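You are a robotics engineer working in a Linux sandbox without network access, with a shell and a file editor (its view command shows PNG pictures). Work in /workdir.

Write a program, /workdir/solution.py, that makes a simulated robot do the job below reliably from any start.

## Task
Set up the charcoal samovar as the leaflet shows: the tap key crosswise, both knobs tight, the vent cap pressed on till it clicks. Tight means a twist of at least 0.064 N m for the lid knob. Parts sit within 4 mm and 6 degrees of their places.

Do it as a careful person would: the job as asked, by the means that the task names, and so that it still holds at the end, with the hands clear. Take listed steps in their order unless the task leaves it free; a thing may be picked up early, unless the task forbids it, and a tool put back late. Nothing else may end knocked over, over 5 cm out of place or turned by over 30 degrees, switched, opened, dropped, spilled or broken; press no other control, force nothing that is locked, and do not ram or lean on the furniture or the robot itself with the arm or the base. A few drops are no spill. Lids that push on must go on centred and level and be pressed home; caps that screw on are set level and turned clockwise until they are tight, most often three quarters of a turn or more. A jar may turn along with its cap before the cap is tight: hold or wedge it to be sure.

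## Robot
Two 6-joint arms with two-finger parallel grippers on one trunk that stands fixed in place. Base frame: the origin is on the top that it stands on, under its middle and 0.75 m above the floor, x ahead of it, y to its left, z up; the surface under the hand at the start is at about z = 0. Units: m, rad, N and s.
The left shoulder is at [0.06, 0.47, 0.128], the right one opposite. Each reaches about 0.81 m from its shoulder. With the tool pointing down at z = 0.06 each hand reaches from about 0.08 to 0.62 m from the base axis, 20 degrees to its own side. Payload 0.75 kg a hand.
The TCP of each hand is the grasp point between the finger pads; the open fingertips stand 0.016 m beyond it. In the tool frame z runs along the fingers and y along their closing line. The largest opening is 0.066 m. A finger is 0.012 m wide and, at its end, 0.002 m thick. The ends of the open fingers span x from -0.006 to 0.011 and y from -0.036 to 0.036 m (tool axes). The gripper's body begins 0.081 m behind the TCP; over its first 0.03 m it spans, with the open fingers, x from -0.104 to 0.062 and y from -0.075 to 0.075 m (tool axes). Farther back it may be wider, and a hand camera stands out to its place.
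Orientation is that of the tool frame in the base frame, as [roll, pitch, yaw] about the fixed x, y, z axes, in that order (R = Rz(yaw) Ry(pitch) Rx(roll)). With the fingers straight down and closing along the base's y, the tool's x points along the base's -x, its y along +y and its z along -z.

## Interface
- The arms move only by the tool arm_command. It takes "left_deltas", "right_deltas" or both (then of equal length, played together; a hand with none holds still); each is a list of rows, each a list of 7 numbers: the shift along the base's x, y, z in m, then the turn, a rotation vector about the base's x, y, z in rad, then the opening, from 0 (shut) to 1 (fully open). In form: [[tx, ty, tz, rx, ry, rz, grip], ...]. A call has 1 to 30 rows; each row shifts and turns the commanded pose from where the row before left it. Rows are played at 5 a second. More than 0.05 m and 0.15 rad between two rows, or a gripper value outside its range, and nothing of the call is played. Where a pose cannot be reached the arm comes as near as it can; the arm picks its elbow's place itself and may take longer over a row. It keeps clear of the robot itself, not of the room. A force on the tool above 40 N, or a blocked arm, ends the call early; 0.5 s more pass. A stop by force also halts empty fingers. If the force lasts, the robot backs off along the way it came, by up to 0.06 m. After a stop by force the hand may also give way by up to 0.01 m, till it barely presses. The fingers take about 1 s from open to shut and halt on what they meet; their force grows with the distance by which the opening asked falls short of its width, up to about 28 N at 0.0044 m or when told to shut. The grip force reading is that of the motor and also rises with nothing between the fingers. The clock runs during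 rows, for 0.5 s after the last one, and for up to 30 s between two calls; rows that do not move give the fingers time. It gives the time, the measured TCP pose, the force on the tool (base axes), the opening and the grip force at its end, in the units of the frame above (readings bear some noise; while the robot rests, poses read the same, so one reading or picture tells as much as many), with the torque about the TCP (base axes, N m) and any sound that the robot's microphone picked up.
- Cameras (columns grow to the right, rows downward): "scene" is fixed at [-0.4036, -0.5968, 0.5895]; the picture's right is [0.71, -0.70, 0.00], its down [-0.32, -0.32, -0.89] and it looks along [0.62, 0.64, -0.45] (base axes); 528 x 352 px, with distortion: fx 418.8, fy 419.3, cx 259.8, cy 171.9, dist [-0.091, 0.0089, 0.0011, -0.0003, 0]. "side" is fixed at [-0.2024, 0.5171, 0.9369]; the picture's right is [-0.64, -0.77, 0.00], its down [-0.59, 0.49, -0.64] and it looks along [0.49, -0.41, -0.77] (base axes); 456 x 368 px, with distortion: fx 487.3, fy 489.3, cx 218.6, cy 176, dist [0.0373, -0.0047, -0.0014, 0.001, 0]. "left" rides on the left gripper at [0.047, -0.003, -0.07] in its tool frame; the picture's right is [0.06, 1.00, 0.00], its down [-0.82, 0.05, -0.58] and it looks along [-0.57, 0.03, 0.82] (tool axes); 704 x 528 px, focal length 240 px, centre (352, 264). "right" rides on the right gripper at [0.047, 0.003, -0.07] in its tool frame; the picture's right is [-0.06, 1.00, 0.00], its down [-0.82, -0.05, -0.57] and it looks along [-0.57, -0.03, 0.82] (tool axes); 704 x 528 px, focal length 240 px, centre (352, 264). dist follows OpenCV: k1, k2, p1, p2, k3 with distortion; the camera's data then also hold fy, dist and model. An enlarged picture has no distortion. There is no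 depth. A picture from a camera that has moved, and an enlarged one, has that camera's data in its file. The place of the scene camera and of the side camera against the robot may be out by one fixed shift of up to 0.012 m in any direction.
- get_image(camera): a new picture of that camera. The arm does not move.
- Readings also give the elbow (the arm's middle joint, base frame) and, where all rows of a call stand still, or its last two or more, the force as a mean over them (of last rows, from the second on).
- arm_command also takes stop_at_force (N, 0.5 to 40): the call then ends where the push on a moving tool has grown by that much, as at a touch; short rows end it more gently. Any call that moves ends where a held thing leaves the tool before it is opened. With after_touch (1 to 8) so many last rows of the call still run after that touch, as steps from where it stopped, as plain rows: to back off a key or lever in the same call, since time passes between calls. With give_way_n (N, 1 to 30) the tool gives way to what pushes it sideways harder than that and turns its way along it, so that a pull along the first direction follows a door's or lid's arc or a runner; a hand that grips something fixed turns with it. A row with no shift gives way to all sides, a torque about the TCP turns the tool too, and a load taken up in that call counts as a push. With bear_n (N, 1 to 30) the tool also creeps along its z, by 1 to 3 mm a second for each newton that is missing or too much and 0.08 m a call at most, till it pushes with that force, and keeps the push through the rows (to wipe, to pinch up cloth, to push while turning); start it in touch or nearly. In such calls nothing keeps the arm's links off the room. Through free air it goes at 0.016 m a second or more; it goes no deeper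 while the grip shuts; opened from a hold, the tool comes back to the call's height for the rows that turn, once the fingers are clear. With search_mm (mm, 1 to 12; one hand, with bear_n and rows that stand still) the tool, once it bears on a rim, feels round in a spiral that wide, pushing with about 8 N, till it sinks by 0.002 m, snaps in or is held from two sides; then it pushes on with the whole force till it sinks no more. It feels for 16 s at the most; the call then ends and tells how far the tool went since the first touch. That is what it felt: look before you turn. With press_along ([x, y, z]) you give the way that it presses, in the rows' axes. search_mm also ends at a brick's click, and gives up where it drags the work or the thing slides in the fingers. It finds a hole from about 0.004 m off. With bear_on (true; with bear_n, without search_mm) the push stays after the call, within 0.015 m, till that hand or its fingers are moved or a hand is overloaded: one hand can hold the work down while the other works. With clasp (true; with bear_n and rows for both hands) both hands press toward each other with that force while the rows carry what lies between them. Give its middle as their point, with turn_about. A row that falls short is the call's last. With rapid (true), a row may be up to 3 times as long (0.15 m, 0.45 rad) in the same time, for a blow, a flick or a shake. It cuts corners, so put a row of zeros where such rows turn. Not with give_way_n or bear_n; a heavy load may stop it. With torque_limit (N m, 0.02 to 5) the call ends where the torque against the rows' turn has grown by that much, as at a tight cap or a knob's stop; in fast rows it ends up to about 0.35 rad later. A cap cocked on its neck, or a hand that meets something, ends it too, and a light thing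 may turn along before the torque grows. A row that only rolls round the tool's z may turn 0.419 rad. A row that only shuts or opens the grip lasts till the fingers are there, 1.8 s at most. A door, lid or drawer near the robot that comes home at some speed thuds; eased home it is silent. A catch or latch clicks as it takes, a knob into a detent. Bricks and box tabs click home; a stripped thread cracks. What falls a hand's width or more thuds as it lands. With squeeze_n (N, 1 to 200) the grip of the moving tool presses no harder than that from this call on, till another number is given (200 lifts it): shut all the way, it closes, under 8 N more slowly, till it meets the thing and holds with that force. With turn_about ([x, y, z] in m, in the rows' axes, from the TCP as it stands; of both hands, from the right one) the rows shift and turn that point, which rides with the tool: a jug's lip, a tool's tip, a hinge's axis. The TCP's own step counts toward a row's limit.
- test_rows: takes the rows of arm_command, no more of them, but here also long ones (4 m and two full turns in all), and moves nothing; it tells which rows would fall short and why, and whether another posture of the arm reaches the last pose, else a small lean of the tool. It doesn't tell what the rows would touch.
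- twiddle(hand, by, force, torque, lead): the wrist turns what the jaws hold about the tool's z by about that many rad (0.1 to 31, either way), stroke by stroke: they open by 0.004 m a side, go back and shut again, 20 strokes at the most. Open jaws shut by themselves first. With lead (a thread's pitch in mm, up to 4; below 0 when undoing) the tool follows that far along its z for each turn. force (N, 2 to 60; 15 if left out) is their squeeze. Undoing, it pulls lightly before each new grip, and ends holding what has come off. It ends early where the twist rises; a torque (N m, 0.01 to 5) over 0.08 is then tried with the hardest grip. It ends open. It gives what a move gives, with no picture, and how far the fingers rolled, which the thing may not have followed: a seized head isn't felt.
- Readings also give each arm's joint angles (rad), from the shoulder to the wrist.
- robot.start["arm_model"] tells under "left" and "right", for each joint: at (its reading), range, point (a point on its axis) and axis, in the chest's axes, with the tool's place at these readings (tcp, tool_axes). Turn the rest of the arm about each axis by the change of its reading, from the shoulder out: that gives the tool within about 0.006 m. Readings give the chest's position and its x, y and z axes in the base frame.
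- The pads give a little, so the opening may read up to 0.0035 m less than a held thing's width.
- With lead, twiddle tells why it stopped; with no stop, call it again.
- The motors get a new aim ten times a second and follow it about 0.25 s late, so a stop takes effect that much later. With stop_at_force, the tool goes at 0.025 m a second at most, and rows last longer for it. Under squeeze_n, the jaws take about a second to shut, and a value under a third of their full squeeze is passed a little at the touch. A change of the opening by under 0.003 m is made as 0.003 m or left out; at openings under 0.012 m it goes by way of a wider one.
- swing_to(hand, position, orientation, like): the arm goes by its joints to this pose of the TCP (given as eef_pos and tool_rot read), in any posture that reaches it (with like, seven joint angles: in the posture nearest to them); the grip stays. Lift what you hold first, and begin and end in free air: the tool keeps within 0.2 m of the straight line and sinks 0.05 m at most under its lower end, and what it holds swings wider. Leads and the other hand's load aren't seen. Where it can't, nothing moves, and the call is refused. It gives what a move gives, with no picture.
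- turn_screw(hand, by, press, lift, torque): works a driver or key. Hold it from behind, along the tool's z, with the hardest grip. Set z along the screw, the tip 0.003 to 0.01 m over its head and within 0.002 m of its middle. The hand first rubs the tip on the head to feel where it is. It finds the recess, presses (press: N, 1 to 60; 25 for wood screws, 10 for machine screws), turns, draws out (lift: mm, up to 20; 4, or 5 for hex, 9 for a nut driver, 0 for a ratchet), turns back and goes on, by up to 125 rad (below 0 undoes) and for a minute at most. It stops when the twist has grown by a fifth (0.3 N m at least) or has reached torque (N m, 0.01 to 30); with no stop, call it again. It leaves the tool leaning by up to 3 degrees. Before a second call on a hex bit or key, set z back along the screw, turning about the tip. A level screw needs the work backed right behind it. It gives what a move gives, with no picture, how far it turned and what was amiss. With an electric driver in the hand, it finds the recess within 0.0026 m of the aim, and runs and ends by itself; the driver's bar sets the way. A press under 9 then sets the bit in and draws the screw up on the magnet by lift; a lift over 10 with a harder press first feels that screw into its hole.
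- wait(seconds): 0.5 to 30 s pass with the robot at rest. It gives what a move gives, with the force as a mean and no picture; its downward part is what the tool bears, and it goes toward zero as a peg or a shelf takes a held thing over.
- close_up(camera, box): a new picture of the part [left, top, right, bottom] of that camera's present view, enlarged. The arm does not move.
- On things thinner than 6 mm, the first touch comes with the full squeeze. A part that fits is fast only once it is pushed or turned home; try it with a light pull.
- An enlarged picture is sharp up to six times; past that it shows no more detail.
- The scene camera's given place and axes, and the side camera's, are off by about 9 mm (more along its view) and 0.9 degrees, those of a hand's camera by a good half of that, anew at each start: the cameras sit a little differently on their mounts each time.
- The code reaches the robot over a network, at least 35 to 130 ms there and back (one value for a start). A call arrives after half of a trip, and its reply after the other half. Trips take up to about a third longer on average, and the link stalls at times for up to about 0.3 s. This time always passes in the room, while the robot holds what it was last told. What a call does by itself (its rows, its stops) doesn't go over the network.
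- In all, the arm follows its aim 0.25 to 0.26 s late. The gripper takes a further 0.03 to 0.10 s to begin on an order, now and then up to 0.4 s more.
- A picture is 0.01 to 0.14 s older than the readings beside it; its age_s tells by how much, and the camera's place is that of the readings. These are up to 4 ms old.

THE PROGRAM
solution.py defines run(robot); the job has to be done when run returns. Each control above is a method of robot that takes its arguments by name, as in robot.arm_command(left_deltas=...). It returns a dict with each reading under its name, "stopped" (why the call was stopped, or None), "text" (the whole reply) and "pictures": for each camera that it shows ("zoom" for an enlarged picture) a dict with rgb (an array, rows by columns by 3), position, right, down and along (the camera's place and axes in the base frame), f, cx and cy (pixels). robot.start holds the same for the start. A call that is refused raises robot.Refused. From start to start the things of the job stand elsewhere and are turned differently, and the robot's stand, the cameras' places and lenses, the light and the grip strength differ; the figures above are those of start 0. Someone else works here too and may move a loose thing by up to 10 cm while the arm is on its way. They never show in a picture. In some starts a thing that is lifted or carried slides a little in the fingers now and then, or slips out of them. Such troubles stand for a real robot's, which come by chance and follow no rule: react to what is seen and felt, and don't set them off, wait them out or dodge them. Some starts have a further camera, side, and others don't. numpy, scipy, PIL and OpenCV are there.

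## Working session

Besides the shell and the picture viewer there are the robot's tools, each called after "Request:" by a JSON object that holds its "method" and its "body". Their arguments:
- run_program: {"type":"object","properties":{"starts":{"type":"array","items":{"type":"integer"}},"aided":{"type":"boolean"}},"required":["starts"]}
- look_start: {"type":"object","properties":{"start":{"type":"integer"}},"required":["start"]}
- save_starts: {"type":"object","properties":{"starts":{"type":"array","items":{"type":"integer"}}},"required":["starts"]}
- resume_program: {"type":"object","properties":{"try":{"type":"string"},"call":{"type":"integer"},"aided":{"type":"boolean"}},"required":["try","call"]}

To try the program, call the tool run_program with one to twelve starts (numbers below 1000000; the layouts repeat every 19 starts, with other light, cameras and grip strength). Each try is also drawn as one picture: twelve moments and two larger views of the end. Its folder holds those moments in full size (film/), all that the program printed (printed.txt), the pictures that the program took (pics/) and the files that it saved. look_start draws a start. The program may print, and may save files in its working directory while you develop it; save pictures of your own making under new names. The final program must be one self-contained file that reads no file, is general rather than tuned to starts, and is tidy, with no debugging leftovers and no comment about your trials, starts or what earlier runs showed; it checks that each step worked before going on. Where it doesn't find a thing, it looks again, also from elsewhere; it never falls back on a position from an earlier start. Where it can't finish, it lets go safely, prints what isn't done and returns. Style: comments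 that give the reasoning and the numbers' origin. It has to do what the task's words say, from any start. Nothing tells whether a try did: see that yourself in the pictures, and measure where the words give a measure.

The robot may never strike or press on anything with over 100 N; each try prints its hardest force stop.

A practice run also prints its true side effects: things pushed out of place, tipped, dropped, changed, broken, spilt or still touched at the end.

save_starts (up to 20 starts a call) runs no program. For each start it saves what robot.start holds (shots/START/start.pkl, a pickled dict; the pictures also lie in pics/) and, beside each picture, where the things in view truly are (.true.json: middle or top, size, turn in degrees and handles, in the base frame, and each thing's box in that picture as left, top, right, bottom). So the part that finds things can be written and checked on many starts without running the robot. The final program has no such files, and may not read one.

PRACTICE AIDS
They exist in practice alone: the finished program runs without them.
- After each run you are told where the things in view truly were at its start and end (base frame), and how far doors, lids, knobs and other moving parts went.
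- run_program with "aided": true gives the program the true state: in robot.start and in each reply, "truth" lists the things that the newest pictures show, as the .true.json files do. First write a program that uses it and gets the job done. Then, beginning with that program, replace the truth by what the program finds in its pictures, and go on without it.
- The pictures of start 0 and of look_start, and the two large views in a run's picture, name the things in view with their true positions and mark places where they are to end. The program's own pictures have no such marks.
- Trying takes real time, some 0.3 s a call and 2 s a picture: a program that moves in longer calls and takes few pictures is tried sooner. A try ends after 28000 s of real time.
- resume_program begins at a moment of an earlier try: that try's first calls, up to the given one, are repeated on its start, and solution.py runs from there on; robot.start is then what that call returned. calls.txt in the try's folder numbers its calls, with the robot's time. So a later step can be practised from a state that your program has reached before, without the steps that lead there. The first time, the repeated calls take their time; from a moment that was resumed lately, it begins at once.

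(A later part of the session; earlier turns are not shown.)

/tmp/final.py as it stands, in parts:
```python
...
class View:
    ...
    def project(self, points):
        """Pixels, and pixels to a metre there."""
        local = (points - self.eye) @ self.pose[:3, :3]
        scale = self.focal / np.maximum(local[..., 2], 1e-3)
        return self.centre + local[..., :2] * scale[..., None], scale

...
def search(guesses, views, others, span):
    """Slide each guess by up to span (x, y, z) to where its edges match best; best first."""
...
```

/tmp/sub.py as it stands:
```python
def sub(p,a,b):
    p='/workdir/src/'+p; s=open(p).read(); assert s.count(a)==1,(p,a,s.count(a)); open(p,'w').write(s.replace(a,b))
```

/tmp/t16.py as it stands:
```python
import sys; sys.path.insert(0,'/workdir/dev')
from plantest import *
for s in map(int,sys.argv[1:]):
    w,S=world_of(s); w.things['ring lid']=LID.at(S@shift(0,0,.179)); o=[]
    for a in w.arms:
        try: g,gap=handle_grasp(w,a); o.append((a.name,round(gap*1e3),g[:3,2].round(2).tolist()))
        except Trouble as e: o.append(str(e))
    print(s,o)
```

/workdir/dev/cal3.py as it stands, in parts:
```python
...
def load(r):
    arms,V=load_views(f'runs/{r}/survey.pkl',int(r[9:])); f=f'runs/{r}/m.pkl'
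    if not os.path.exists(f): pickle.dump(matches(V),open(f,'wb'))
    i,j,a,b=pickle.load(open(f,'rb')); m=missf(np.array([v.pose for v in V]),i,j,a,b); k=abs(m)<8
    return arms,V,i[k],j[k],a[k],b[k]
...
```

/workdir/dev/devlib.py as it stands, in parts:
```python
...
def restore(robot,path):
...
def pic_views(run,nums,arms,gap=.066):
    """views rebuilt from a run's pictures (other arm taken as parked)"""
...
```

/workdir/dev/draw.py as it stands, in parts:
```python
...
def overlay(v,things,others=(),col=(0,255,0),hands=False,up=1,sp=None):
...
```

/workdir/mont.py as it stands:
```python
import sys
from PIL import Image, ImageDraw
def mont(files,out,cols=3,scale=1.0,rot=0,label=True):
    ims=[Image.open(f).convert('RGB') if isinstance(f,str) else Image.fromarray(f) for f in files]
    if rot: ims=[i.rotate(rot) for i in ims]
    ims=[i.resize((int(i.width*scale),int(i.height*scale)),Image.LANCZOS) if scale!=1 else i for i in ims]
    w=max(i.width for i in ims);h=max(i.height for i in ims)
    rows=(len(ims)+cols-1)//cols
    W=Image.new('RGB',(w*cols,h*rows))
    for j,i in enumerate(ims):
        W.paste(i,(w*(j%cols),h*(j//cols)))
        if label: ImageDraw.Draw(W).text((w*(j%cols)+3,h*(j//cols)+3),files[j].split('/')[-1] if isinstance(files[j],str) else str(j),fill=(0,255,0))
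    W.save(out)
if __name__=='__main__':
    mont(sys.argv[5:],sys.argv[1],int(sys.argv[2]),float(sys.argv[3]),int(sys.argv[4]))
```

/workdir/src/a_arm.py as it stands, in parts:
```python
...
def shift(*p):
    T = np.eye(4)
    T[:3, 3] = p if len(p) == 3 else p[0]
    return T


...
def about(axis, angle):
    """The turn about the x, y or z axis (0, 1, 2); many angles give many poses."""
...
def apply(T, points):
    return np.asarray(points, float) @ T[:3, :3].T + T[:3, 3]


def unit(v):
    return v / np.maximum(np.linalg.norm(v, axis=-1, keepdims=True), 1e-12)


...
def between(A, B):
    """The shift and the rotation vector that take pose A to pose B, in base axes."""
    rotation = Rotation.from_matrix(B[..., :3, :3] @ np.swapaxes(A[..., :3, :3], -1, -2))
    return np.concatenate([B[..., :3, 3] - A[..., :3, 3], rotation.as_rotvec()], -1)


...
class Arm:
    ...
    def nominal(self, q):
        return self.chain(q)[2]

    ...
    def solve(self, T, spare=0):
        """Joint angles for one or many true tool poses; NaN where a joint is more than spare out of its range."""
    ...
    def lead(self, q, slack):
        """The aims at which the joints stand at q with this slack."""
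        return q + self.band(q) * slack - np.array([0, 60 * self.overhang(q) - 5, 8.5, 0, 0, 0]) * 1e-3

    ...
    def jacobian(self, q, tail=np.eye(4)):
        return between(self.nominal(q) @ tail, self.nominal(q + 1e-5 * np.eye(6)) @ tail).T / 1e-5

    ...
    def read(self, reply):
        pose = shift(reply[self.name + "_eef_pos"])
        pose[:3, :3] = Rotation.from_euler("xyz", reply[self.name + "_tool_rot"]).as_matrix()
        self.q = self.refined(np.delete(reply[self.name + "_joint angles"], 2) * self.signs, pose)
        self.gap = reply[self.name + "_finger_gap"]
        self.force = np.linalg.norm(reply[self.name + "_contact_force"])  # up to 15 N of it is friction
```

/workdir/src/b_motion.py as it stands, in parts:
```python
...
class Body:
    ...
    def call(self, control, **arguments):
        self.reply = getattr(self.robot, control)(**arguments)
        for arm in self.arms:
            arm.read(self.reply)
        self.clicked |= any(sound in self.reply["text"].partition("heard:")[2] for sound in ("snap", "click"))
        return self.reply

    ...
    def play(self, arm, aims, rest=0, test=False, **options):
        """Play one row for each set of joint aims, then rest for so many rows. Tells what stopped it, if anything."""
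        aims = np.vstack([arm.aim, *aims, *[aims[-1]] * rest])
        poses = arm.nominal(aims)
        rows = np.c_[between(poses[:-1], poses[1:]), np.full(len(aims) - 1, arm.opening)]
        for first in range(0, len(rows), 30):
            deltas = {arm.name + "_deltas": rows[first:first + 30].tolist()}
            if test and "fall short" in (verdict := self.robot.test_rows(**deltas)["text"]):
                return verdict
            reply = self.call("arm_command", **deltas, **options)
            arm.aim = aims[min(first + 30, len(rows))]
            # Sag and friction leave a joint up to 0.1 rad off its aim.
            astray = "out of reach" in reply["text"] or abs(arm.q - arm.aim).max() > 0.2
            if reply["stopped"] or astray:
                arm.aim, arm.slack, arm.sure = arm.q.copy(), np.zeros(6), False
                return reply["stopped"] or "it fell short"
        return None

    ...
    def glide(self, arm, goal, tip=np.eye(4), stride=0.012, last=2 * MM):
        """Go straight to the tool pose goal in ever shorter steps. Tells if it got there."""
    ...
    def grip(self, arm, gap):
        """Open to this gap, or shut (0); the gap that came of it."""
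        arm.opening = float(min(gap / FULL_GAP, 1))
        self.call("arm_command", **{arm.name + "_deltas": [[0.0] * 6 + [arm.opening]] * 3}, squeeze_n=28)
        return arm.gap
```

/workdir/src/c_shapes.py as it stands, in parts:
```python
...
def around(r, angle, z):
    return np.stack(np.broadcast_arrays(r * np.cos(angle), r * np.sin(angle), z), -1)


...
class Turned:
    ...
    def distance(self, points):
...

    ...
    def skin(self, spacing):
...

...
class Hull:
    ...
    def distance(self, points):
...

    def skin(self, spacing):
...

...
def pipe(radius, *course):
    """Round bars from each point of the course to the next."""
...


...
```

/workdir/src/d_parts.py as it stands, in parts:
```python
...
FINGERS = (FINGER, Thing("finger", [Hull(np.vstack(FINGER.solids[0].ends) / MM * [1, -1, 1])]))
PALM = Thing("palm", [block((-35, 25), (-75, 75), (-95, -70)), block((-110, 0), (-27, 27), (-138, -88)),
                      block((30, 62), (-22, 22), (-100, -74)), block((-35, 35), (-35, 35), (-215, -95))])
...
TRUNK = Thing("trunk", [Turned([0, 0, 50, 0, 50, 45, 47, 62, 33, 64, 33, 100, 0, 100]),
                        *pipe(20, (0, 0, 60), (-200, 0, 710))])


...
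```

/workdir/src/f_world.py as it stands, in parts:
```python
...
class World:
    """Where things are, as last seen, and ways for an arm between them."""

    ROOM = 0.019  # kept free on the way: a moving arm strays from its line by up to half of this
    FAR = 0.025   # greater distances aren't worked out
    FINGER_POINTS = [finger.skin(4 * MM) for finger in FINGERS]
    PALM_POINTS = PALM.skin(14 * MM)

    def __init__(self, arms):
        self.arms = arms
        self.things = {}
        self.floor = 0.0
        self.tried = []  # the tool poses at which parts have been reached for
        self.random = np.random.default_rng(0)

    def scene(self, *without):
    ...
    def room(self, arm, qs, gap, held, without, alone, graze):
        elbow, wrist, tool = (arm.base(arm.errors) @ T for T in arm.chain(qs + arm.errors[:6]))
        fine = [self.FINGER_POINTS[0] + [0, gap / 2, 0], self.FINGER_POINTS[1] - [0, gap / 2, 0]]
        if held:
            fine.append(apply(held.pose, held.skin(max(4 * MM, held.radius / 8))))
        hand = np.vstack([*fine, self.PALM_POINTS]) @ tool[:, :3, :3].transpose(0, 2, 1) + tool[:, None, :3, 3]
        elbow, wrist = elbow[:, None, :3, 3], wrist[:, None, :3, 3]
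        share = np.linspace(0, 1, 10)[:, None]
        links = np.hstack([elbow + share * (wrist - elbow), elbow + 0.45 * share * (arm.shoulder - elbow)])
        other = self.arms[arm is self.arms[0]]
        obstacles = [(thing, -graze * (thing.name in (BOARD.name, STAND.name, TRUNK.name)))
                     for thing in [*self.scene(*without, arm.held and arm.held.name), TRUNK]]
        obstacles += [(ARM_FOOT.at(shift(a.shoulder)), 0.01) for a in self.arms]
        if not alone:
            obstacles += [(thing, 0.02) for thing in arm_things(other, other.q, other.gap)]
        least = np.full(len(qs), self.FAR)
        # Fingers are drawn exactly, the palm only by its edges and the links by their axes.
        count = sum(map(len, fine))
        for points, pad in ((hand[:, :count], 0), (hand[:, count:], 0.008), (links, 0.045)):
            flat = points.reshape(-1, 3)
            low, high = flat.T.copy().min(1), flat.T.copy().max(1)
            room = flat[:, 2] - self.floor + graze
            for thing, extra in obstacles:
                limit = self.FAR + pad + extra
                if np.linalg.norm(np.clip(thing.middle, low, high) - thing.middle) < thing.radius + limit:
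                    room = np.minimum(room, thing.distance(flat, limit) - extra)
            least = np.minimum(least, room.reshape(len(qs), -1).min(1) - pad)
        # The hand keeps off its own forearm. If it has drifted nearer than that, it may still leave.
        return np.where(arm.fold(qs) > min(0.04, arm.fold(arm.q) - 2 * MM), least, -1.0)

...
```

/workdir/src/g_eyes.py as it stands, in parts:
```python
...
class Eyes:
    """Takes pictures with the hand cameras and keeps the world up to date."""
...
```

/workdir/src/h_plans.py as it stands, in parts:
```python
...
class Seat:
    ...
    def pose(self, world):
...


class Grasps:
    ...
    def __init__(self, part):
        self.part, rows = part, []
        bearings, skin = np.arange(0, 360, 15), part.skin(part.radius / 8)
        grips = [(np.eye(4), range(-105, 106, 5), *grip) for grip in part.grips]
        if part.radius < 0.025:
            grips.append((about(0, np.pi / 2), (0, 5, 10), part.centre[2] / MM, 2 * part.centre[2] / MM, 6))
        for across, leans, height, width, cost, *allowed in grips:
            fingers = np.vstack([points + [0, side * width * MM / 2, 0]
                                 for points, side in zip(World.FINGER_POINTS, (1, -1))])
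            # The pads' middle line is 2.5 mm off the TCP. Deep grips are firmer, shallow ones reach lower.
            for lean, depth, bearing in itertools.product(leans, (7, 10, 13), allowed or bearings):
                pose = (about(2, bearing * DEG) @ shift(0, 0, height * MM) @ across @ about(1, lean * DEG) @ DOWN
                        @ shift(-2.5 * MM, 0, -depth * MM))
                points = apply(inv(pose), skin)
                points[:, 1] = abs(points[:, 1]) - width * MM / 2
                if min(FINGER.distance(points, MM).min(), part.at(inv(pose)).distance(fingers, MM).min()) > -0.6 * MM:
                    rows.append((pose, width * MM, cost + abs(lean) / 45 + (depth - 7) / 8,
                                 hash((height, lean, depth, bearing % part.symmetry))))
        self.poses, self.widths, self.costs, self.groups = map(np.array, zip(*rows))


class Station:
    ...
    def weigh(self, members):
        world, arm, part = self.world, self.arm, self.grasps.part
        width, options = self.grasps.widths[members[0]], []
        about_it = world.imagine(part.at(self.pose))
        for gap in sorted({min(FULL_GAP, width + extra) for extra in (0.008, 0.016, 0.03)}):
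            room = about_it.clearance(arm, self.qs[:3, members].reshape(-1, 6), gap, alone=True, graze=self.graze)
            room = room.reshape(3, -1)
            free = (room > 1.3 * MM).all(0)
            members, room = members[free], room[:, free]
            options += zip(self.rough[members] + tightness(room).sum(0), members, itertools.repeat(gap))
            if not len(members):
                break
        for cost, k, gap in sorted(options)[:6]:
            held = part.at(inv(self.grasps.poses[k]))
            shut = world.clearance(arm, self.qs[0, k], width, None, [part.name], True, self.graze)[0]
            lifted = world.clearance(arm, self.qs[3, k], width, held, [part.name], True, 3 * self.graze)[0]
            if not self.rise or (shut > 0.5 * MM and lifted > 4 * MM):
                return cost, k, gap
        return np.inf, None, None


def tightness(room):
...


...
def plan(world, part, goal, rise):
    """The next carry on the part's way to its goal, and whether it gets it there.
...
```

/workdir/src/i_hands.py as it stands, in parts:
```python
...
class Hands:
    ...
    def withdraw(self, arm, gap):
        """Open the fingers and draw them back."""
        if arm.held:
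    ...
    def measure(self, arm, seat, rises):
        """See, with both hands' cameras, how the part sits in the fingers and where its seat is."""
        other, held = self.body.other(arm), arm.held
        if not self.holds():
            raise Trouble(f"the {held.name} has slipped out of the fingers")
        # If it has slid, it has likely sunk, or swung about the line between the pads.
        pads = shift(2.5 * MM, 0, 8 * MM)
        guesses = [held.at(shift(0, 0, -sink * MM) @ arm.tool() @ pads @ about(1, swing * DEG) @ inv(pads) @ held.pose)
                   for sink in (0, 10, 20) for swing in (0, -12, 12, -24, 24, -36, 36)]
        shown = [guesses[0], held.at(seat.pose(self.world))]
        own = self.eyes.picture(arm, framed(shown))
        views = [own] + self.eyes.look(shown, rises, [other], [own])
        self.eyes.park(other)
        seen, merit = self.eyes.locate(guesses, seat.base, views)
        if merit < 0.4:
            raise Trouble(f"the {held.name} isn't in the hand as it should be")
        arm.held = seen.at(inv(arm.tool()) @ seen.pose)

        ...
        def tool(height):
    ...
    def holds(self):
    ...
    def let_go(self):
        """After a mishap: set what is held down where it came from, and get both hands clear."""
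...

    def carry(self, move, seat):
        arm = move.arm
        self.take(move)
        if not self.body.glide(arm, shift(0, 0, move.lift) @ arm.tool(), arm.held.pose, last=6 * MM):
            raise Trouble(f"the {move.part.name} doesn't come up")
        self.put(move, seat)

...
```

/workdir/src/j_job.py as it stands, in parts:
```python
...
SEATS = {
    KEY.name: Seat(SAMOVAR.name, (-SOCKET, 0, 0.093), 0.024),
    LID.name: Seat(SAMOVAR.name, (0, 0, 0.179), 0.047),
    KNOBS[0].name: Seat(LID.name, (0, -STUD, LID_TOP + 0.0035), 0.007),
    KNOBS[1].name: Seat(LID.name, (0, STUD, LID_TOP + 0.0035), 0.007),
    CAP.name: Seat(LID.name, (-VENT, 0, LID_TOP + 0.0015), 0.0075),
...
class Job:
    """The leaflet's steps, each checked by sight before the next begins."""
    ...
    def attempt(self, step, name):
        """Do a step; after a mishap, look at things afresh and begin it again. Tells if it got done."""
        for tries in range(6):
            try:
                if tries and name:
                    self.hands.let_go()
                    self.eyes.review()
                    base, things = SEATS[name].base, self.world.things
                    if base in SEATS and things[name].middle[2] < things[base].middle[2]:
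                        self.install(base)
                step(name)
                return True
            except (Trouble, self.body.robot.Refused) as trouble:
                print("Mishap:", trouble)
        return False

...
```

```bash
cd /workdir; python3 - <<'E'
import sys; sys.path.insert(0,'/workdir/dev')
from devlib import *
class Rb: Refused=Exception
for f in ('runs/045_start53/s1.state','runs/045_start53/s5.state','runs/038_start15/s1.state'):
    b,w,x=restore(Rb,f)
    for n,t in w.things.items():
        if 'knob' in n: print(f,n,t.middle*1e3,t.pose[:3,2],TRUNK.distance(apply(t.pose,t.skin(.002))).min()*1e3,w.floor)
E
cat dev/show.py | head -30; ls runs/045_start53/pics | awk -F_ '$1>800 && $1<835' | grep png | tr '\n' ' '; grep -aE "second knob|Mishap|Not done" runs/038_start15/printed.txt | cut -c1-200 | tail -20
```

```text
runs/045_start53/s1.state first knob [ 197.59 -129.35   19.57] [ 0.97  0.24 -0.06] 60.0 -0.002252709604412907
runs/045_start53/s1.state second knob [ 51.9  -29.71  11.11] [-0.81 -0.53  0.26] -6.363961030678929 -0.002252709604412907
runs/045_start53/s5.state second knob [ 51.9  -29.71  11.11] [-0.81 -0.53  0.26] -6.363961030678929 -0.002252709604412907
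runs/038_start15/s1.state first knob [ 198.56 -131.9    19.48] [ 0.97  0.26 -0.03] 60.0 -0.0015500828404457004
runs/038_start15/s1.state second knob [ 52.75 -30.09  11.42] [-0.8  -0.54  0.26] -5.374011537017762 -0.0015500828404457004
import sys; sys.path.insert(0,'/workdir/dev')
from draw import *
run=sys.argv[1]; ims=[]
for k in sys.argv[4:]:
    arms,V=load_views(f'{run}/k{k}.pkl'); T,P=pickle.load(open(f'{run}/k{k}t.pkl','rb')); T=[proto(n).at(p,n) for n,p in T]
    for v,p in zip(V,P): v.pose=p; v.eye=p[:3,3]; ims.append(overlay(v,T) if sys.argv[3]!='0' else v.rgb)
mont(ims,'v/a.png',int(sys.argv[2]),min(1,2.2/int(sys.argv[2])))
820_zoom.png 823_zoom.png 826_zoom.png 834_zoom.png  inspect second knob [ 52.8 -30.1  11.4] 74.69 0.66
 inspect second knob [ 53.  -30.5  11.8] 74.36 0.71
Mishap: no grasp takes the second knob to its place
 inspect second knob [ 53.  -30.6  11.8] 74.25 0.7
Mishap: no grasp takes the second knob to its place
 inspect second knob [ 52.9 -30.3  12. ] 73.74 0.67
Mishap: no grasp takes the second knob to its place
 inspect second knob [ 52.7 -30.3  11.2] 75.13 0.71
Mishap: no grasp takes the second knob to its place
 inspect second knob [ 52.9 -30.4  11.8] 73.92 0.75
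Mishap: no grasp takes the second knob to its place
 inspect second knob [ 52.9 -30.7  11.6] 73.91 0.69
Mishap: no grasp takes the second knob to its place
Not done: screw the second knob tight; set the ring lid straight again; press the vent cap on; see that the ring lid is still straight; put the crown on; put the teapot on; put the teapot's lid on; se
```

```bash
cd /workdir; python3 mont.py v/a.png 2 1 0 runs/045_start53/pics/820_zoom.png runs/045_start53/pics/823_zoom.png runs/045_start53/pics/826_zoom.png runs/045_start53/pics/834_zoom.png; cat dev/draw.py
```

```text
from devlib import *
sys.path.insert(0,'/workdir')
from mont import mont
def overlay(v,things,others=(),col=(0,255,0),hands=False,up=1,sp=None):
    im=v.rgb.copy()
    if up!=1: im=cv2.resize(im,None,fx=up,fy=up,interpolation=cv2.INTER_CUBIC)
    for t in things:
        eye=apply(inv(t.pose),v.eye); sc=v.project(t.middle)[1]*up
        P=apply(t.pose,np.vstack([s.edges(eye,sp or min(9/sc,.005))[0] for s in t.solids])); P=P[v.sees(P,[*things,*others])]
        for u in (v.project(P)[0]+.5)*up-.5: cv2.circle(im,tuple(np.rint(u*16).astype(int)),14,col,-1,cv2.LINE_AA,4)
    if hands:
        for t in v.arms:
            P=apply(t.pose,t.skin(.002)); u,s=v.project(P)
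            for u in (u[v.shows(u)&(s<v.focal/.01)]+.5)*up-.5: cv2.circle(im,tuple(np.rint(u*16).astype(int)),14,(255,0,255),-1,cv2.LINE_AA,4)
    return im
def side(v,t,ra,rb,res=.1,grid=5,over=True):
    """rectify on the plane through the thing's axis that faces the camera (mm)"""
    e=apply(inv(t.pose),v.eye); a=unit(np.array([-e[1],e[0],0]))
    u=np.arange(ra[0],ra[1],res); w=np.arange(rb[1],rb[0],-res)
    P=apply(t.pose,(u[None,:,None]*a+w[:,None,None]*UP)*MM); im=cv2.remap(v.rgb,v.project(P)[0].astype(np.float32),None,cv2.INTER_CUBIC)
    ov=im.copy()
    for g in np.arange(np.ceil(ra[0]/grid),ra[1]/grid)*grid:
        k=int(round((g-ra[0])/res)); cv2.line(ov,(k,0),(k,len(w)),(0,255,255),1); cv2.putText(im,'%d'%g,(k+1,10),0,.35,(0,255,0))
    for g in np.arange(np.ceil(rb[0]/grid),rb[1]/grid)*grid:
        k=int(round((rb[1]-g)/res)); cv2.line(ov,(0,k),(len(u),k),(0,255,255),1); cv2.putText(im,'%d'%g,(1,k-1),0,.35,(0,255,0))
    return cv2.addWeighted(im,.75,ov,.25,0)
def plane(v,pose,a,bb,ra,rb,res=.2,grid=10):
    u=np.arange(ra[0],ra[1],res); w=np.arange(rb[1],rb[0],-res)
    P=apply(pose,(u[None,:,None]*np.array(a)+w[:,None,None]*np.array(bb))*MM); im=cv2.remap(v.rgb,v.project(P)[0].astype(np.float32),None,cv2.INTER_CUBIC); ov=im.copy()
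    for g in np.arange(np.ceil(ra[0]/grid),ra[1]/grid)*grid:
        k=int(round((g-ra[0])/res)); cv2.line(ov,(k,0),(k,len(w)),(0,255,255),1); cv2.putText(im,'%d'%g,(k+1,10),0,.35,(0,255,0))
    for g in np.arange(np.ceil(rb[0]/grid),rb[1]/grid)*grid:
        k=int(round((rb[1]-g)/res)); cv2.line(ov,(0,k),(len(u),k),(0,255,255),1); cv2.putText(im,'%d'%g,(1,k-1),0,.35,(0,255,0))
    return cv2.addWeighted(im,.75,ov,.25,0)
```

View /workdir/v/a.png

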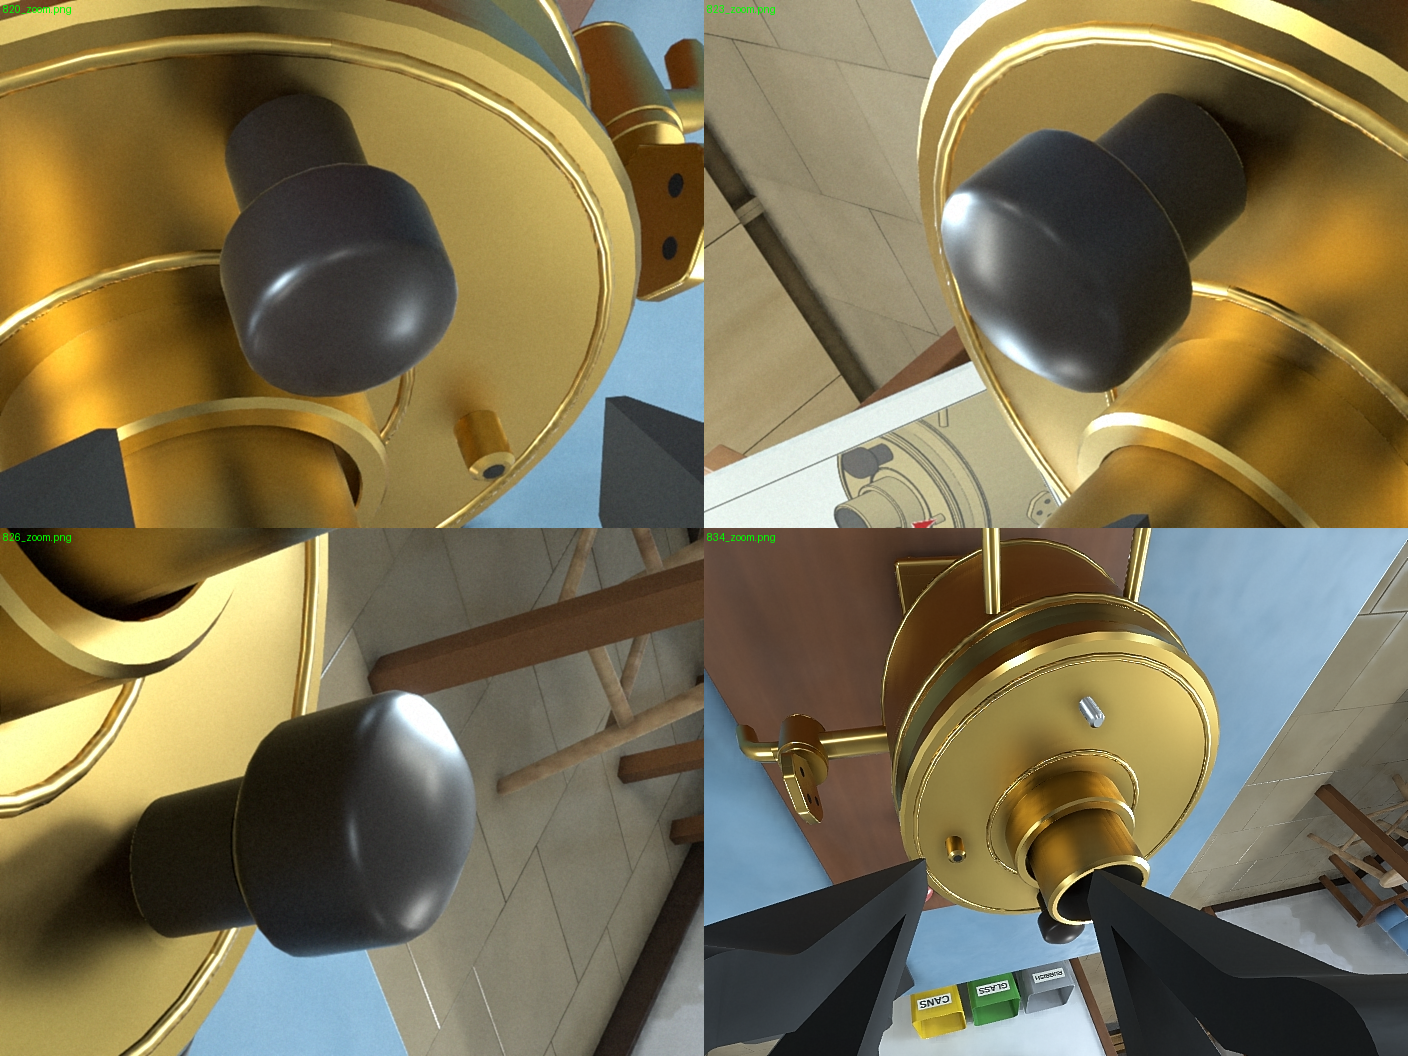

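```bash
cd /workdir; ls runs/045_start53/pics | awk -F_ '$1>835' | grep png | tr '\n' ' '; python3 mont.py v/a.png 3 .66 0 $(ls runs/045_start53/pics/*zoom.png | awk -F'[/_]' '$5>860' | head -9)
```

```text
837_zoom.png 840_zoom.png 843_left.png 848_right.png 851_zoom.png 854_zoom.png 857_zoom.png 860_zoom.png 863_zoom.png 866_zoom.png 881_zoom.png 902_zoom.png 905_zoom.png 908_zoom.png 912_zoom.png 915_zoom.png 918_zoom.png 921_left.png 926_right.png 929_zoom.png 932_zoom.png 935_zoom.png 951_zoom.png 
```

View /workdir/v/a.png

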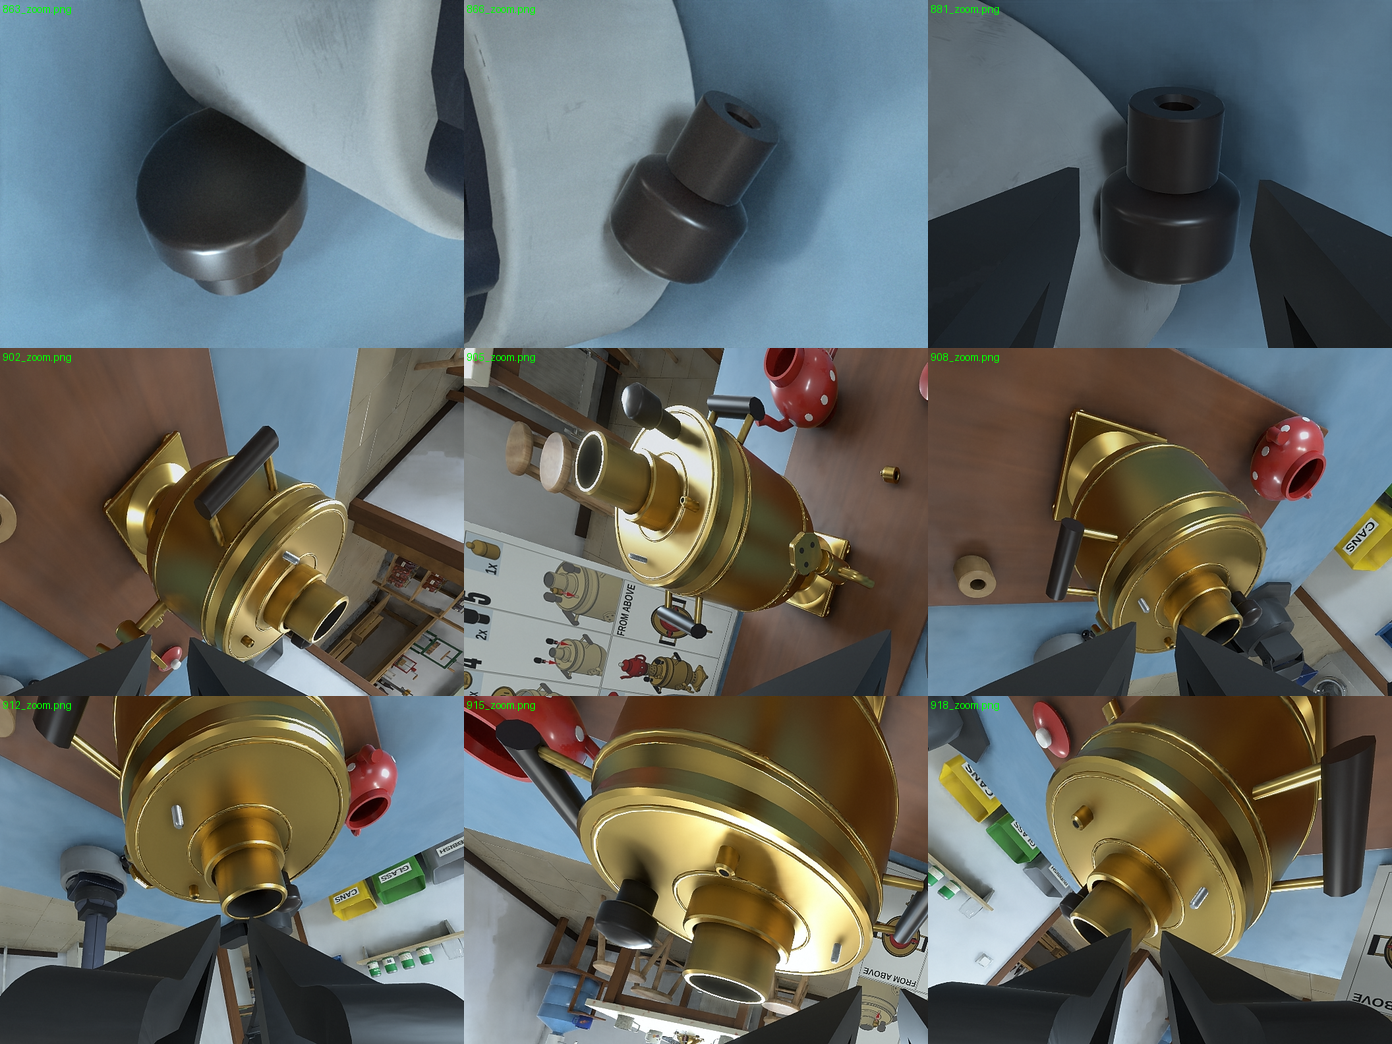

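```bash
cd /workdir; cat > /tmp/t22.py <<'E'
import sys; sys.path.insert(0,'/workdir/dev')
from draw import *
class Rb: Refused=Exception
run='runs/045_start53'
b,w,x=restore(Rb,run+'/s5.state')
print(open(run+'/pics/860_zoom.json').read()[:400])
V=pic_views(run,[860,863,866,881,843,848],b.arms)
K=w.things['second knob']
ims=[]
for v in V:
    im=v.rgb.copy()
    for r,z,c in ((50,-2,(255,0,0)),(45,-2,(0,255,0)),(40,-2,(255,255,0)),(50,45,(255,0,255)),(45,45,(0,255,255))):
        P=around(r*MM,np.linspace(0,6.28,200),z*MM)
        for u in v.project(P)[0]: cv2.circle(im,tuple(np.rint(u).astype(int)),1,c,-1)
    v.rgb=im
    ims.append(overlay(v,[K]))
mont(ims,'v/a.png',3,.75)
E
python3 /tmp/t22.py
```

```text
{"position": [0.0572, -0.0613, 0.1436], "right": [0.9776, 0.1683, -0.1263], "down": [0.1929, -0.9569, 0.2175], "along": [-0.0843, -0.2369, -0.9678], "f": 1135.5, "cx": 165.4, "cy": 824.4, "age_s": 0.099}
```

View /workdir/v/a.png

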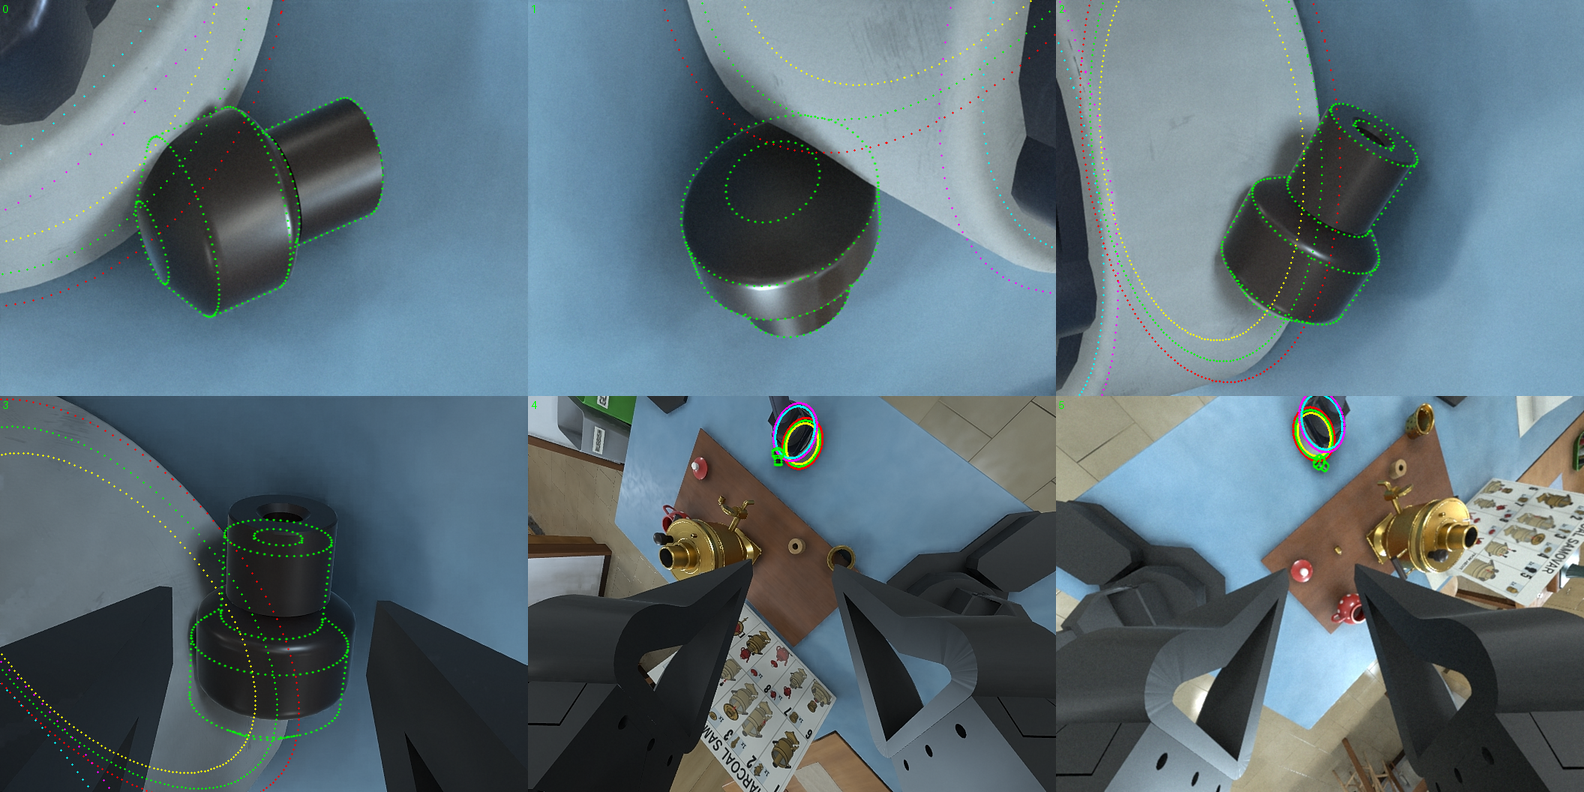

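```bash
cd /workdir; rm -rf /tmp/src_bak6; cp -r src /tmp/src_bak6; cd src; mv b_motion.py d_motion.py; mv c_shapes.py b_shapes.py; mv d_parts.py c_parts.py; cd ..; cat > /tmp/e1.py <<'E'
import sys; sys.path.insert(0,'/tmp')
from sub import sub
sub('c_parts.py','''                        *pipe(20, (0, 0, 60), (-200, 0, 710))])
''','''                        *pipe(20, (0, 0, 60), (-200, 0, 710))])  # with the 5 mm that the robot keeps free
FINGER_POINTS = [finger.skin(4 * MM) for finger in FINGERS]
PALM_POINTS = PALM.skin(14 * MM)


def finger_points(gap):
    return np.vstack([FINGER_POINTS[0] + [0, gap / 2, 0], FINGER_POINTS[1] - [0, gap / 2, 0]])


def leeway(arm, aims, gap):
    """How much nearer to its trunk the robot would let the hand come. It goes by the aims, errors and all."""
    points = np.vstack([finger_points(gap), PALM_POINTS])
    return np.array([TRUNK.distance(apply(pose, points), 0.02).min() - 4 * MM if np.hypot(*pose[:2, 3]) < 0.25
                     else 0.02 for pose in arm.nominal(aims)])
''')
sub('f_world.py','''    FINGER_POINTS = [finger.skin(4 * MM) for finger in FINGERS]
    PALM_POINTS = PALM.skin(14 * MM)
''','')
sub('f_world.py','''        fine = [self.FINGER_POINTS[0] + [0, gap / 2, 0], self.FINGER_POINTS[1] - [0, gap / 2, 0]]
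''','''        fine = [finger_points(gap)]
''')
sub('f_world.py','self.PALM_POINTS','PALM_POINTS')
sub('h_plans.py','''            fingers = np.vstack([points + [0, side * width * MM / 2, 0]
                                 for points, side in zip(World.FINGER_POINTS, (1, -1))])
''','''            fingers = finger_points(width * MM)
''')
sub('h_plans.py','''            options += zip(self.rough[members] + tightness(room).sum(0), members, itertools.repeat(gap))
            if not len(members):
                break
''','''            spare = leeway(arm, [arm.lead(q, 0) for q in self.qs[0, members]], gap) if len(members) else np.zeros(0)
            costs = self.rough[members] + tightness(room).sum(0) + np.maximum(0, 3 - spare / MM)
            options += [(cost, k, gap) for cost, k, fits in zip(costs, members, spare > -1 * MM) if fits]
            if not len(members):
                break
''')
sub('d_motion.py','''        aims = np.vstack([arm.aim, *aims, *[aims[-1]] * rest])
        poses = arm.nominal(aims)
        rows = np.c_[between(poses[:-1], poses[1:]), np.full(len(aims) - 1, arm.opening)]
''','''        aims = np.vstack([arm.aim, *aims, *[aims[-1]] * rest])
        for aim, spare in zip(aims[1:], leeway(arm, aims[1:], arm.gap)):
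            if spare < 0:  # the robot would fall short of this one, so it gives way, straight off the trunk
                out = unit(arm.nominal(aim)[:3, 3] * [1, 1, 0])
                aim += np.linalg.solve(arm.jacobian(aim), np.r_[-1.2 * spare * out, 0, 0, 0])
        poses = arm.nominal(aims)
        rows = np.c_[between(poses[:-1], poses[1:]).round(9), np.full(len(aims) - 1, arm.opening)]
''')
sub('d_motion.py','''        self.call("arm_command", **{arm.name + "_deltas": [[0.0] * 6 + [arm.opening]] * 3}, squeeze_n=28)
''','''        self.play(arm, [arm.aim], rest=2, squeeze_n=28)
''')
sub('i_hands.py','if merit < 0.4:','if merit < 0.36:')
sub('i_hands.py','''    def carry(self, move, seat):''','''    def give_up(self):
        """Leave nothing in the hands. A part that can't go back is lowered till it rests on something."""
        with contextlib.suppress(Trouble, self.body.robot.Refused):
            self.let_go()
        if self.holds():
            arm = self.move.arm
            height = apply(arm.tool() @ arm.held.pose, arm.held.skin(5 * MM))[:, 2].min() - self.world.floor
            self.body.glide(arm, shift(0, 0, -height) @ arm.tool(), arm.held.pose, stride=6 * MM)
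            self.withdraw(arm, self.move.gaps[0])

    def carry(self, move, seat):''')
sub('j_job.py','''                    self.hands.let_go()
                break''','''                    self.hands.give_up()
                break''')
E
python3 /tmp/e1.py; grep -n "FINGER_POINTS\|PALM_POINTS" src/*.py dev/devlib.py dev/plantest.py /tmp/t16.py
cat > /tmp/t23.py <<'E'
import sys; sys.path.insert(0,'/workdir/dev')
from devlib import *
class Rb: Refused=Exception
files=sorted(glob.glob('runs/04[45]*/s1.state'))
for f in files[int(sys.argv[1])::2]:
    b,w,x=restore(Rb,'runs/045_start53/s5.state'); b2,_,_=restore(Rb,f); j=Job(b,w)
    for a,a2 in zip(b.arms,b2.arms): a.errors=a2.errors; a.q=Eyes.REST*a.mirror
    n='second knob'; seat=SEATS[n]; t0=time.time()
    try:
        m,final=plan(w,w.things[n],seat.pose(w),seat.rise); T=m.part.pose@m.grasp; a=m.arm
        tip=min(apply(T,finger_points(m.gaps[0]))[:,2])-w.floor
        print(f[5:16],a.name,final,round(m.cost,1),'w',m.width*1e3,'gap',m.gaps[0]*1e3,'z',T[:3,2],'tip',round(tip*1e3,1),'depth',apply(m.grasp,[.0025,0,0])*1e3,'leeway',leeway(a,[a.lead(a.solve(T),0)],m.gaps[0])*1e3,leeway(a,[a.lead(a.solve(T),0)],m.width)*1e3,'%.0fs'%(time.time()-t0),flush=True)
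    except Trouble as e: print(f,e)
E
python3 /tmp/t23.py 0 & python3 /tmp/t23.py 1; wait
```

```text
src/c_parts.py:67:FINGER_POINTS = [finger.skin(4 * MM) for finger in FINGERS]
src/c_parts.py:68:PALM_POINTS = PALM.skin(14 * MM)
src/c_parts.py:72:    return np.vstack([FINGER_POINTS[0] + [0, gap / 2, 0], FINGER_POINTS[1] - [0, gap / 2, 0]])
src/c_parts.py:77:    points = np.vstack([finger_points(gap), PALM_POINTS])
src/f_world.py:55:        hand = np.vstack([*fine, PALM_POINTS]) @ tool[:, :3, :3].transpose(0, 2, 1) + tool[:, None, :3, 3]
044_start20 right False 11.8 w 16.0 gap 24.0 z [-0.47  0.3  -0.83] tip -0.5 depth [-11.26   6.5    5.  ] leeway [0.67] [2.79] 26s
044_start19 left False 10.1 w 16.0 gap 24.0 z [-0.54  0.26 -0.8 ] tip -0.9 depth [-11.22   6.48   3.87] leeway [2.65] [5.33] 27s
044_start22 left False 12.3 w 16.0 gap 24.0 z [-0.54  0.26 -0.8 ] tip -0.9 depth [-11.22   6.48   3.87] leeway [0.38] [3.21] 28s
044_start26 right False 10.6 w 16.0 gap 24.0 z [-0.47  0.3  -0.83] tip -0.5 depth [-11.26   6.5    5.  ] leeway [2.08] [3.92] 26s
runs/044_start23/s1.state no grasp takes the second knob to its place
044_start32 right False 11.2 w 16.0 gap 24.0 z [-0.4   0.35 -0.85] tip -0.1 depth [-11.22   6.48   6.13] leeway [1.52] [3.78] 26s
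045_start31 left False 10.0 w 16.0 gap 24.0 z [-0.47  0.3  -0.83] tip -0.5 depth [-11.26   6.5    5.  ] leeway [2.51] [4.91] 27s
045_start35 left False 12.9 w 16.0 gap 24.0 z [-0.47  0.3  -0.83] tip -0.5 depth [-11.26   6.5    5.  ] leeway [-0.61] [2.42] 27s
runs/045_start24/s1.state no grasp takes the second knob to its place
runs/045_start33/s1.state no grasp takes the second knob to its place
045_start41 left False 12.3 w 16.0 gap 24.0 z [-0.54  0.26 -0.8 ] tip -0.9 depth [-11.22   6.48   3.87] leeway [0.38] [3.21] 28s
runs/045_start42/s1.state no grasp takes the second knob to its place
045_start53 left False 10.2 w 16.0 gap 24.0 z [-0.47  0.3  -0.83] tip -0.5 depth [-11.26   6.5    5.  ] leeway [2.22] [4.77] 27s
045_start46 left False 11.6 w 16.0 gap 24.0 z [-0.47  0.3  -0.83] tip -0.5 depth [-11.26   6.5    5.  ] leeway [0.95] [3.07] 26s
```

```bash
cd /workdir; cat > /tmp/t24.py <<'E'
import sys; sys.path.insert(0,'/workdir/dev')
from devlib import *
import re
O=pickle.load(open('runs/047_start0/probe.pkl','rb'))
R=[]
for T,g,d,t in O:
    P=finger_points(g); W=apply(T,P); D=TRUNK.distance(W); k=D.argmin(); m=re.search(r'short by ([\d.]+) m',t)
    R.append([D[k]*1e3,P[k,0]*1e3,(abs(P[k,1])-g/2)*1e3,P[k,2]*1e3,W[k,2]*1e3,'body' in t,float(m.group(1))*1e3 if m else 0,g*1e3])
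R=np.array(R)
for lo,hi in ((12,17),(0,12),(-15,0),(-30,-15),(-50,-30),(-80,-50)):
    m=(R[:,3]>=lo)&(R[:,3]<hi); r=R[m]; r=r[np.argsort(r[:,0])]
    print(lo,hi,len(r),' '.join(f"{x[0]:.0f}{'X' if x[5] else ''}" for x in r if -8<x[0]<7))
print(R[(R[:,5]>0)&(R[:,0]>0)])
E
python3 /tmp/t24.py
```

```text
12 17 411 -8X -8X -8X -8X -8X -7X -7X -7X -7X -7X -7X -7X -7X -7X -7X -7X -7X -7X -7X -7X -7X -7X -7X -7X -6 -6X -6X -6X -6X -6X -6X -6 -6 -6 -6 -6X -6X -6X -6X -6X -6X -6X -5X -5X -5X -5X -5X -5X -5X -5X -5X -5X -5X -5X -5X -4 -4X -4X -4X -4 -4X -4X -4X -4X -4X -4X -4X -4X -4X -4 -4X -4X -3X -3X -3X -3X -3X -3X -3X -3X -3 -3 -3X -3 -3X -3 -3X -3X -3X -3X -3X -3X -3X -2X -2X -2X -2X -2 -2X -2X -2X -2X -2 -1X -1 -1 -1X -1 -1X -1X -1 -0 -0X -0 -0X -0 0 0X 0 0X 0 0 1X 1 1X 1 1 1 1 1X 1 1X 1 1 1 1X 1 1X 1 1 1 1 1X 1 1 2 2 2X 2 2 2 2 2 2 2X 2X 2X 2 2 2 2 2 2 3 3 3 3 3 3 3 3 4 4 4 4 4 4 4 4 4 4 5 5 5 5 5 5 5 5 5 5 5 5 5 5 5 5 5 5 5 5 5 5 6 6 6 6 6 6 6 6 6 6 6 6 6 6 7 7 7 7 7
0 12 74 -8X -7X -7X -7X -6X -6X -6X -6X -5X -5X -3X -3X -3X -2X -1X -1X -1X 1X 1 2 4 4 5 5 5 6 6 7
-15 0 77 -8X -7X -7X -7X -7X -7X -6X -6X -6X -5X -5X -4X -4X -4X -3X -3X -3X -3X -2X -1X -1X -1 -1X 0 1 1 1 1 1 1 2 3 4 4 5 5 6 7
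-30 -15 36 0 1 2 3 3 4 4 4 4 4 6 6 6 6 7 7
-50 -30 2 -3
-80 -50 0 
[[ 1.41  8.5   0.   16.   24.16  1.    7.   66.  ]
 [ 0.99 -4.19  0.12 14.21 45.2   1.    4.   66.  ]
 [ 0.57  8.5   0.   16.   41.48  1.    9.   66.  ]
 [ 2.12  8.5   0.   16.   33.04  1.    5.   66.  ]
 [ 0.57 11.66  0.59  7.03 46.67  1.    6.   66.  ]
 [ 2.12  8.5   0.   16.   31.36  1.    3.   66.  ]
 [ 0.57  8.5   0.   16.   26.22  1.    8.   66.  ]
 [ 0.28  8.5   0.   16.   36.23  1.    7.   66.  ]
 [ 2.12 -4.15  2.67 14.31 43.28  1.    4.   66.  ]
 [ 1.7   8.5   1.   16.   19.73  1.    4.   66.  ]
 [ 0.42  8.5   2.   16.   27.54  1.    3.    0.  ]
 [ 0.57  8.5   2.   16.   29.23  1.    4.    0.  ]
 [ 0.71  8.5   2.   16.   25.83  1.    4.    0.  ]
 [ 0.85  8.5   2.   16.   24.41  1.    4.    0.  ]]
```

```bash
cd /workdir; cat > /tmp/t25.py <<'E'
import sys; sys.path.insert(0,'/workdir/dev')
from devlib import *
class Rb: Refused=Exception
b,w,x=restore(Rb,'runs/045_start53/s5.state'); K=w.things['second knob']; skin=apply(K.pose,K.skin(.002))
R=[]
for (height,width) in ((0,16),(2,16),(5,16),(23,25)):
  for lean in range(60,171,10):
    for bearing in range(0,360,10):
      for sgn in (1,-1):
       for depth in (7,10,13):
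        for extra in (5,8):
          T=K.pose@about(2,bearing*DEG)@shift(0,0,height*MM)@about(1,sgn*lean*DEG)@DOWN@shift(-2.5*MM,0,-depth*MM)
          if T[2,2]>-.3: continue
          P=apply(T,finger_points((width+extra)*MM)); fl=P[:,2].min()-w.floor
          if fl<-.001: continue
          if K.distance(apply(T,finger_points(width*MM)),MM).min()<-.0006 or apply(T,PALM_POINTS)[:,2].min()<.01: continue
          R.append([TRUNK.distance(np.vstack([P,apply(T,PALM_POINTS)])).min()*1e3,height,sgn*lean,bearing,depth,extra,fl*1e3,*T[:3,2]])
R=np.array(R)
for h in (0,2,5,23):
  for d in (7,10,13):
    for e in (5,8):
      r=R[(R[:,1]==h)&(R[:,4]==d)&(R[:,5]==e)]
      if len(r): print(r[r[:,0].argmax()])
E
time python3 /tmp/t25.py
```

```text
[-17.14   0.    80.   180.     7.     5.    -0.54  -0.08  -0.04  -1.  ]
[-18.06   0.    80.   180.     7.     8.    -0.56  -0.08  -0.04  -1.  ]
[   2.83    0.   -120.      0.     10.      5.      0.49   -0.6    -0.38   -0.7 ]
[   1.84    0.   -120.      0.     10.      8.      0.47   -0.6    -0.38   -0.7 ]
[  5.52   0.   110.   160.    13.     5.    -0.75  -0.65  -0.03  -0.76]
[  4.24   0.   100.   160.    13.     8.    -0.68  -0.53   0.07  -0.84]
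[-12.58   2.    90.   180.     7.     5.    -0.76  -0.23  -0.13  -0.96]
[-13.42   2.    90.   180.     7.     8.    -0.78  -0.23  -0.13  -0.96]
[   2.12    2.   -120.    350.     10.      5.     -0.94   -0.68   -0.25   -0.69]
[   0.42    2.   -120.      0.     10.      8.      1.     -0.6    -0.38   -0.7 ]
[   4.67    2.   -120.    340.     13.      5.     -0.64   -0.75   -0.13   -0.65]
[  3.25   2.   110.   160.    13.     8.    -0.74  -0.65  -0.03  -0.76]
[ -4.24   5.   110.   180.     7.     5.    -0.52  -0.49  -0.31  -0.82]
[ -5.09   5.   110.   180.     7.     8.    -0.54  -0.49  -0.31  -0.82]
[   0.42    5.   -120.    350.     10.      5.     -0.15   -0.68   -0.25   -0.69]
[  -0.85    5.   -120.    350.     10.      8.     -0.42   -0.68   -0.25   -0.69]
[   3.39    5.   -110.    330.     13.      5.     -0.97   -0.72    0.1    -0.69]
[   1.84    5.   -120.    340.     13.      8.     -0.36   -0.75   -0.13   -0.65]
[ -12.73   23.   -120.    340.      7.      5.     -0.53   -0.75   -0.13   -0.65]
[ -15.27   23.   -120.    350.      7.      8.      1.45   -0.68   -0.25   -0.69]
[-10.32  23.    70.   140.    10.     5.    -0.18  -0.22   0.59  -0.78]
[-12.16  23.   100.   150.    10.     8.    -0.97  -0.6    0.21  -0.77]
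[ -7.21  23.    70.   130.    13.     5.     0.27  -0.26   0.7   -0.66]
[ -7.92  23.    70.   130.    13.     8.    -0.85  -0.26   0.7   -0.66]
real	0m1.593s
user	0m1.646s
sys	0m0.122s
```

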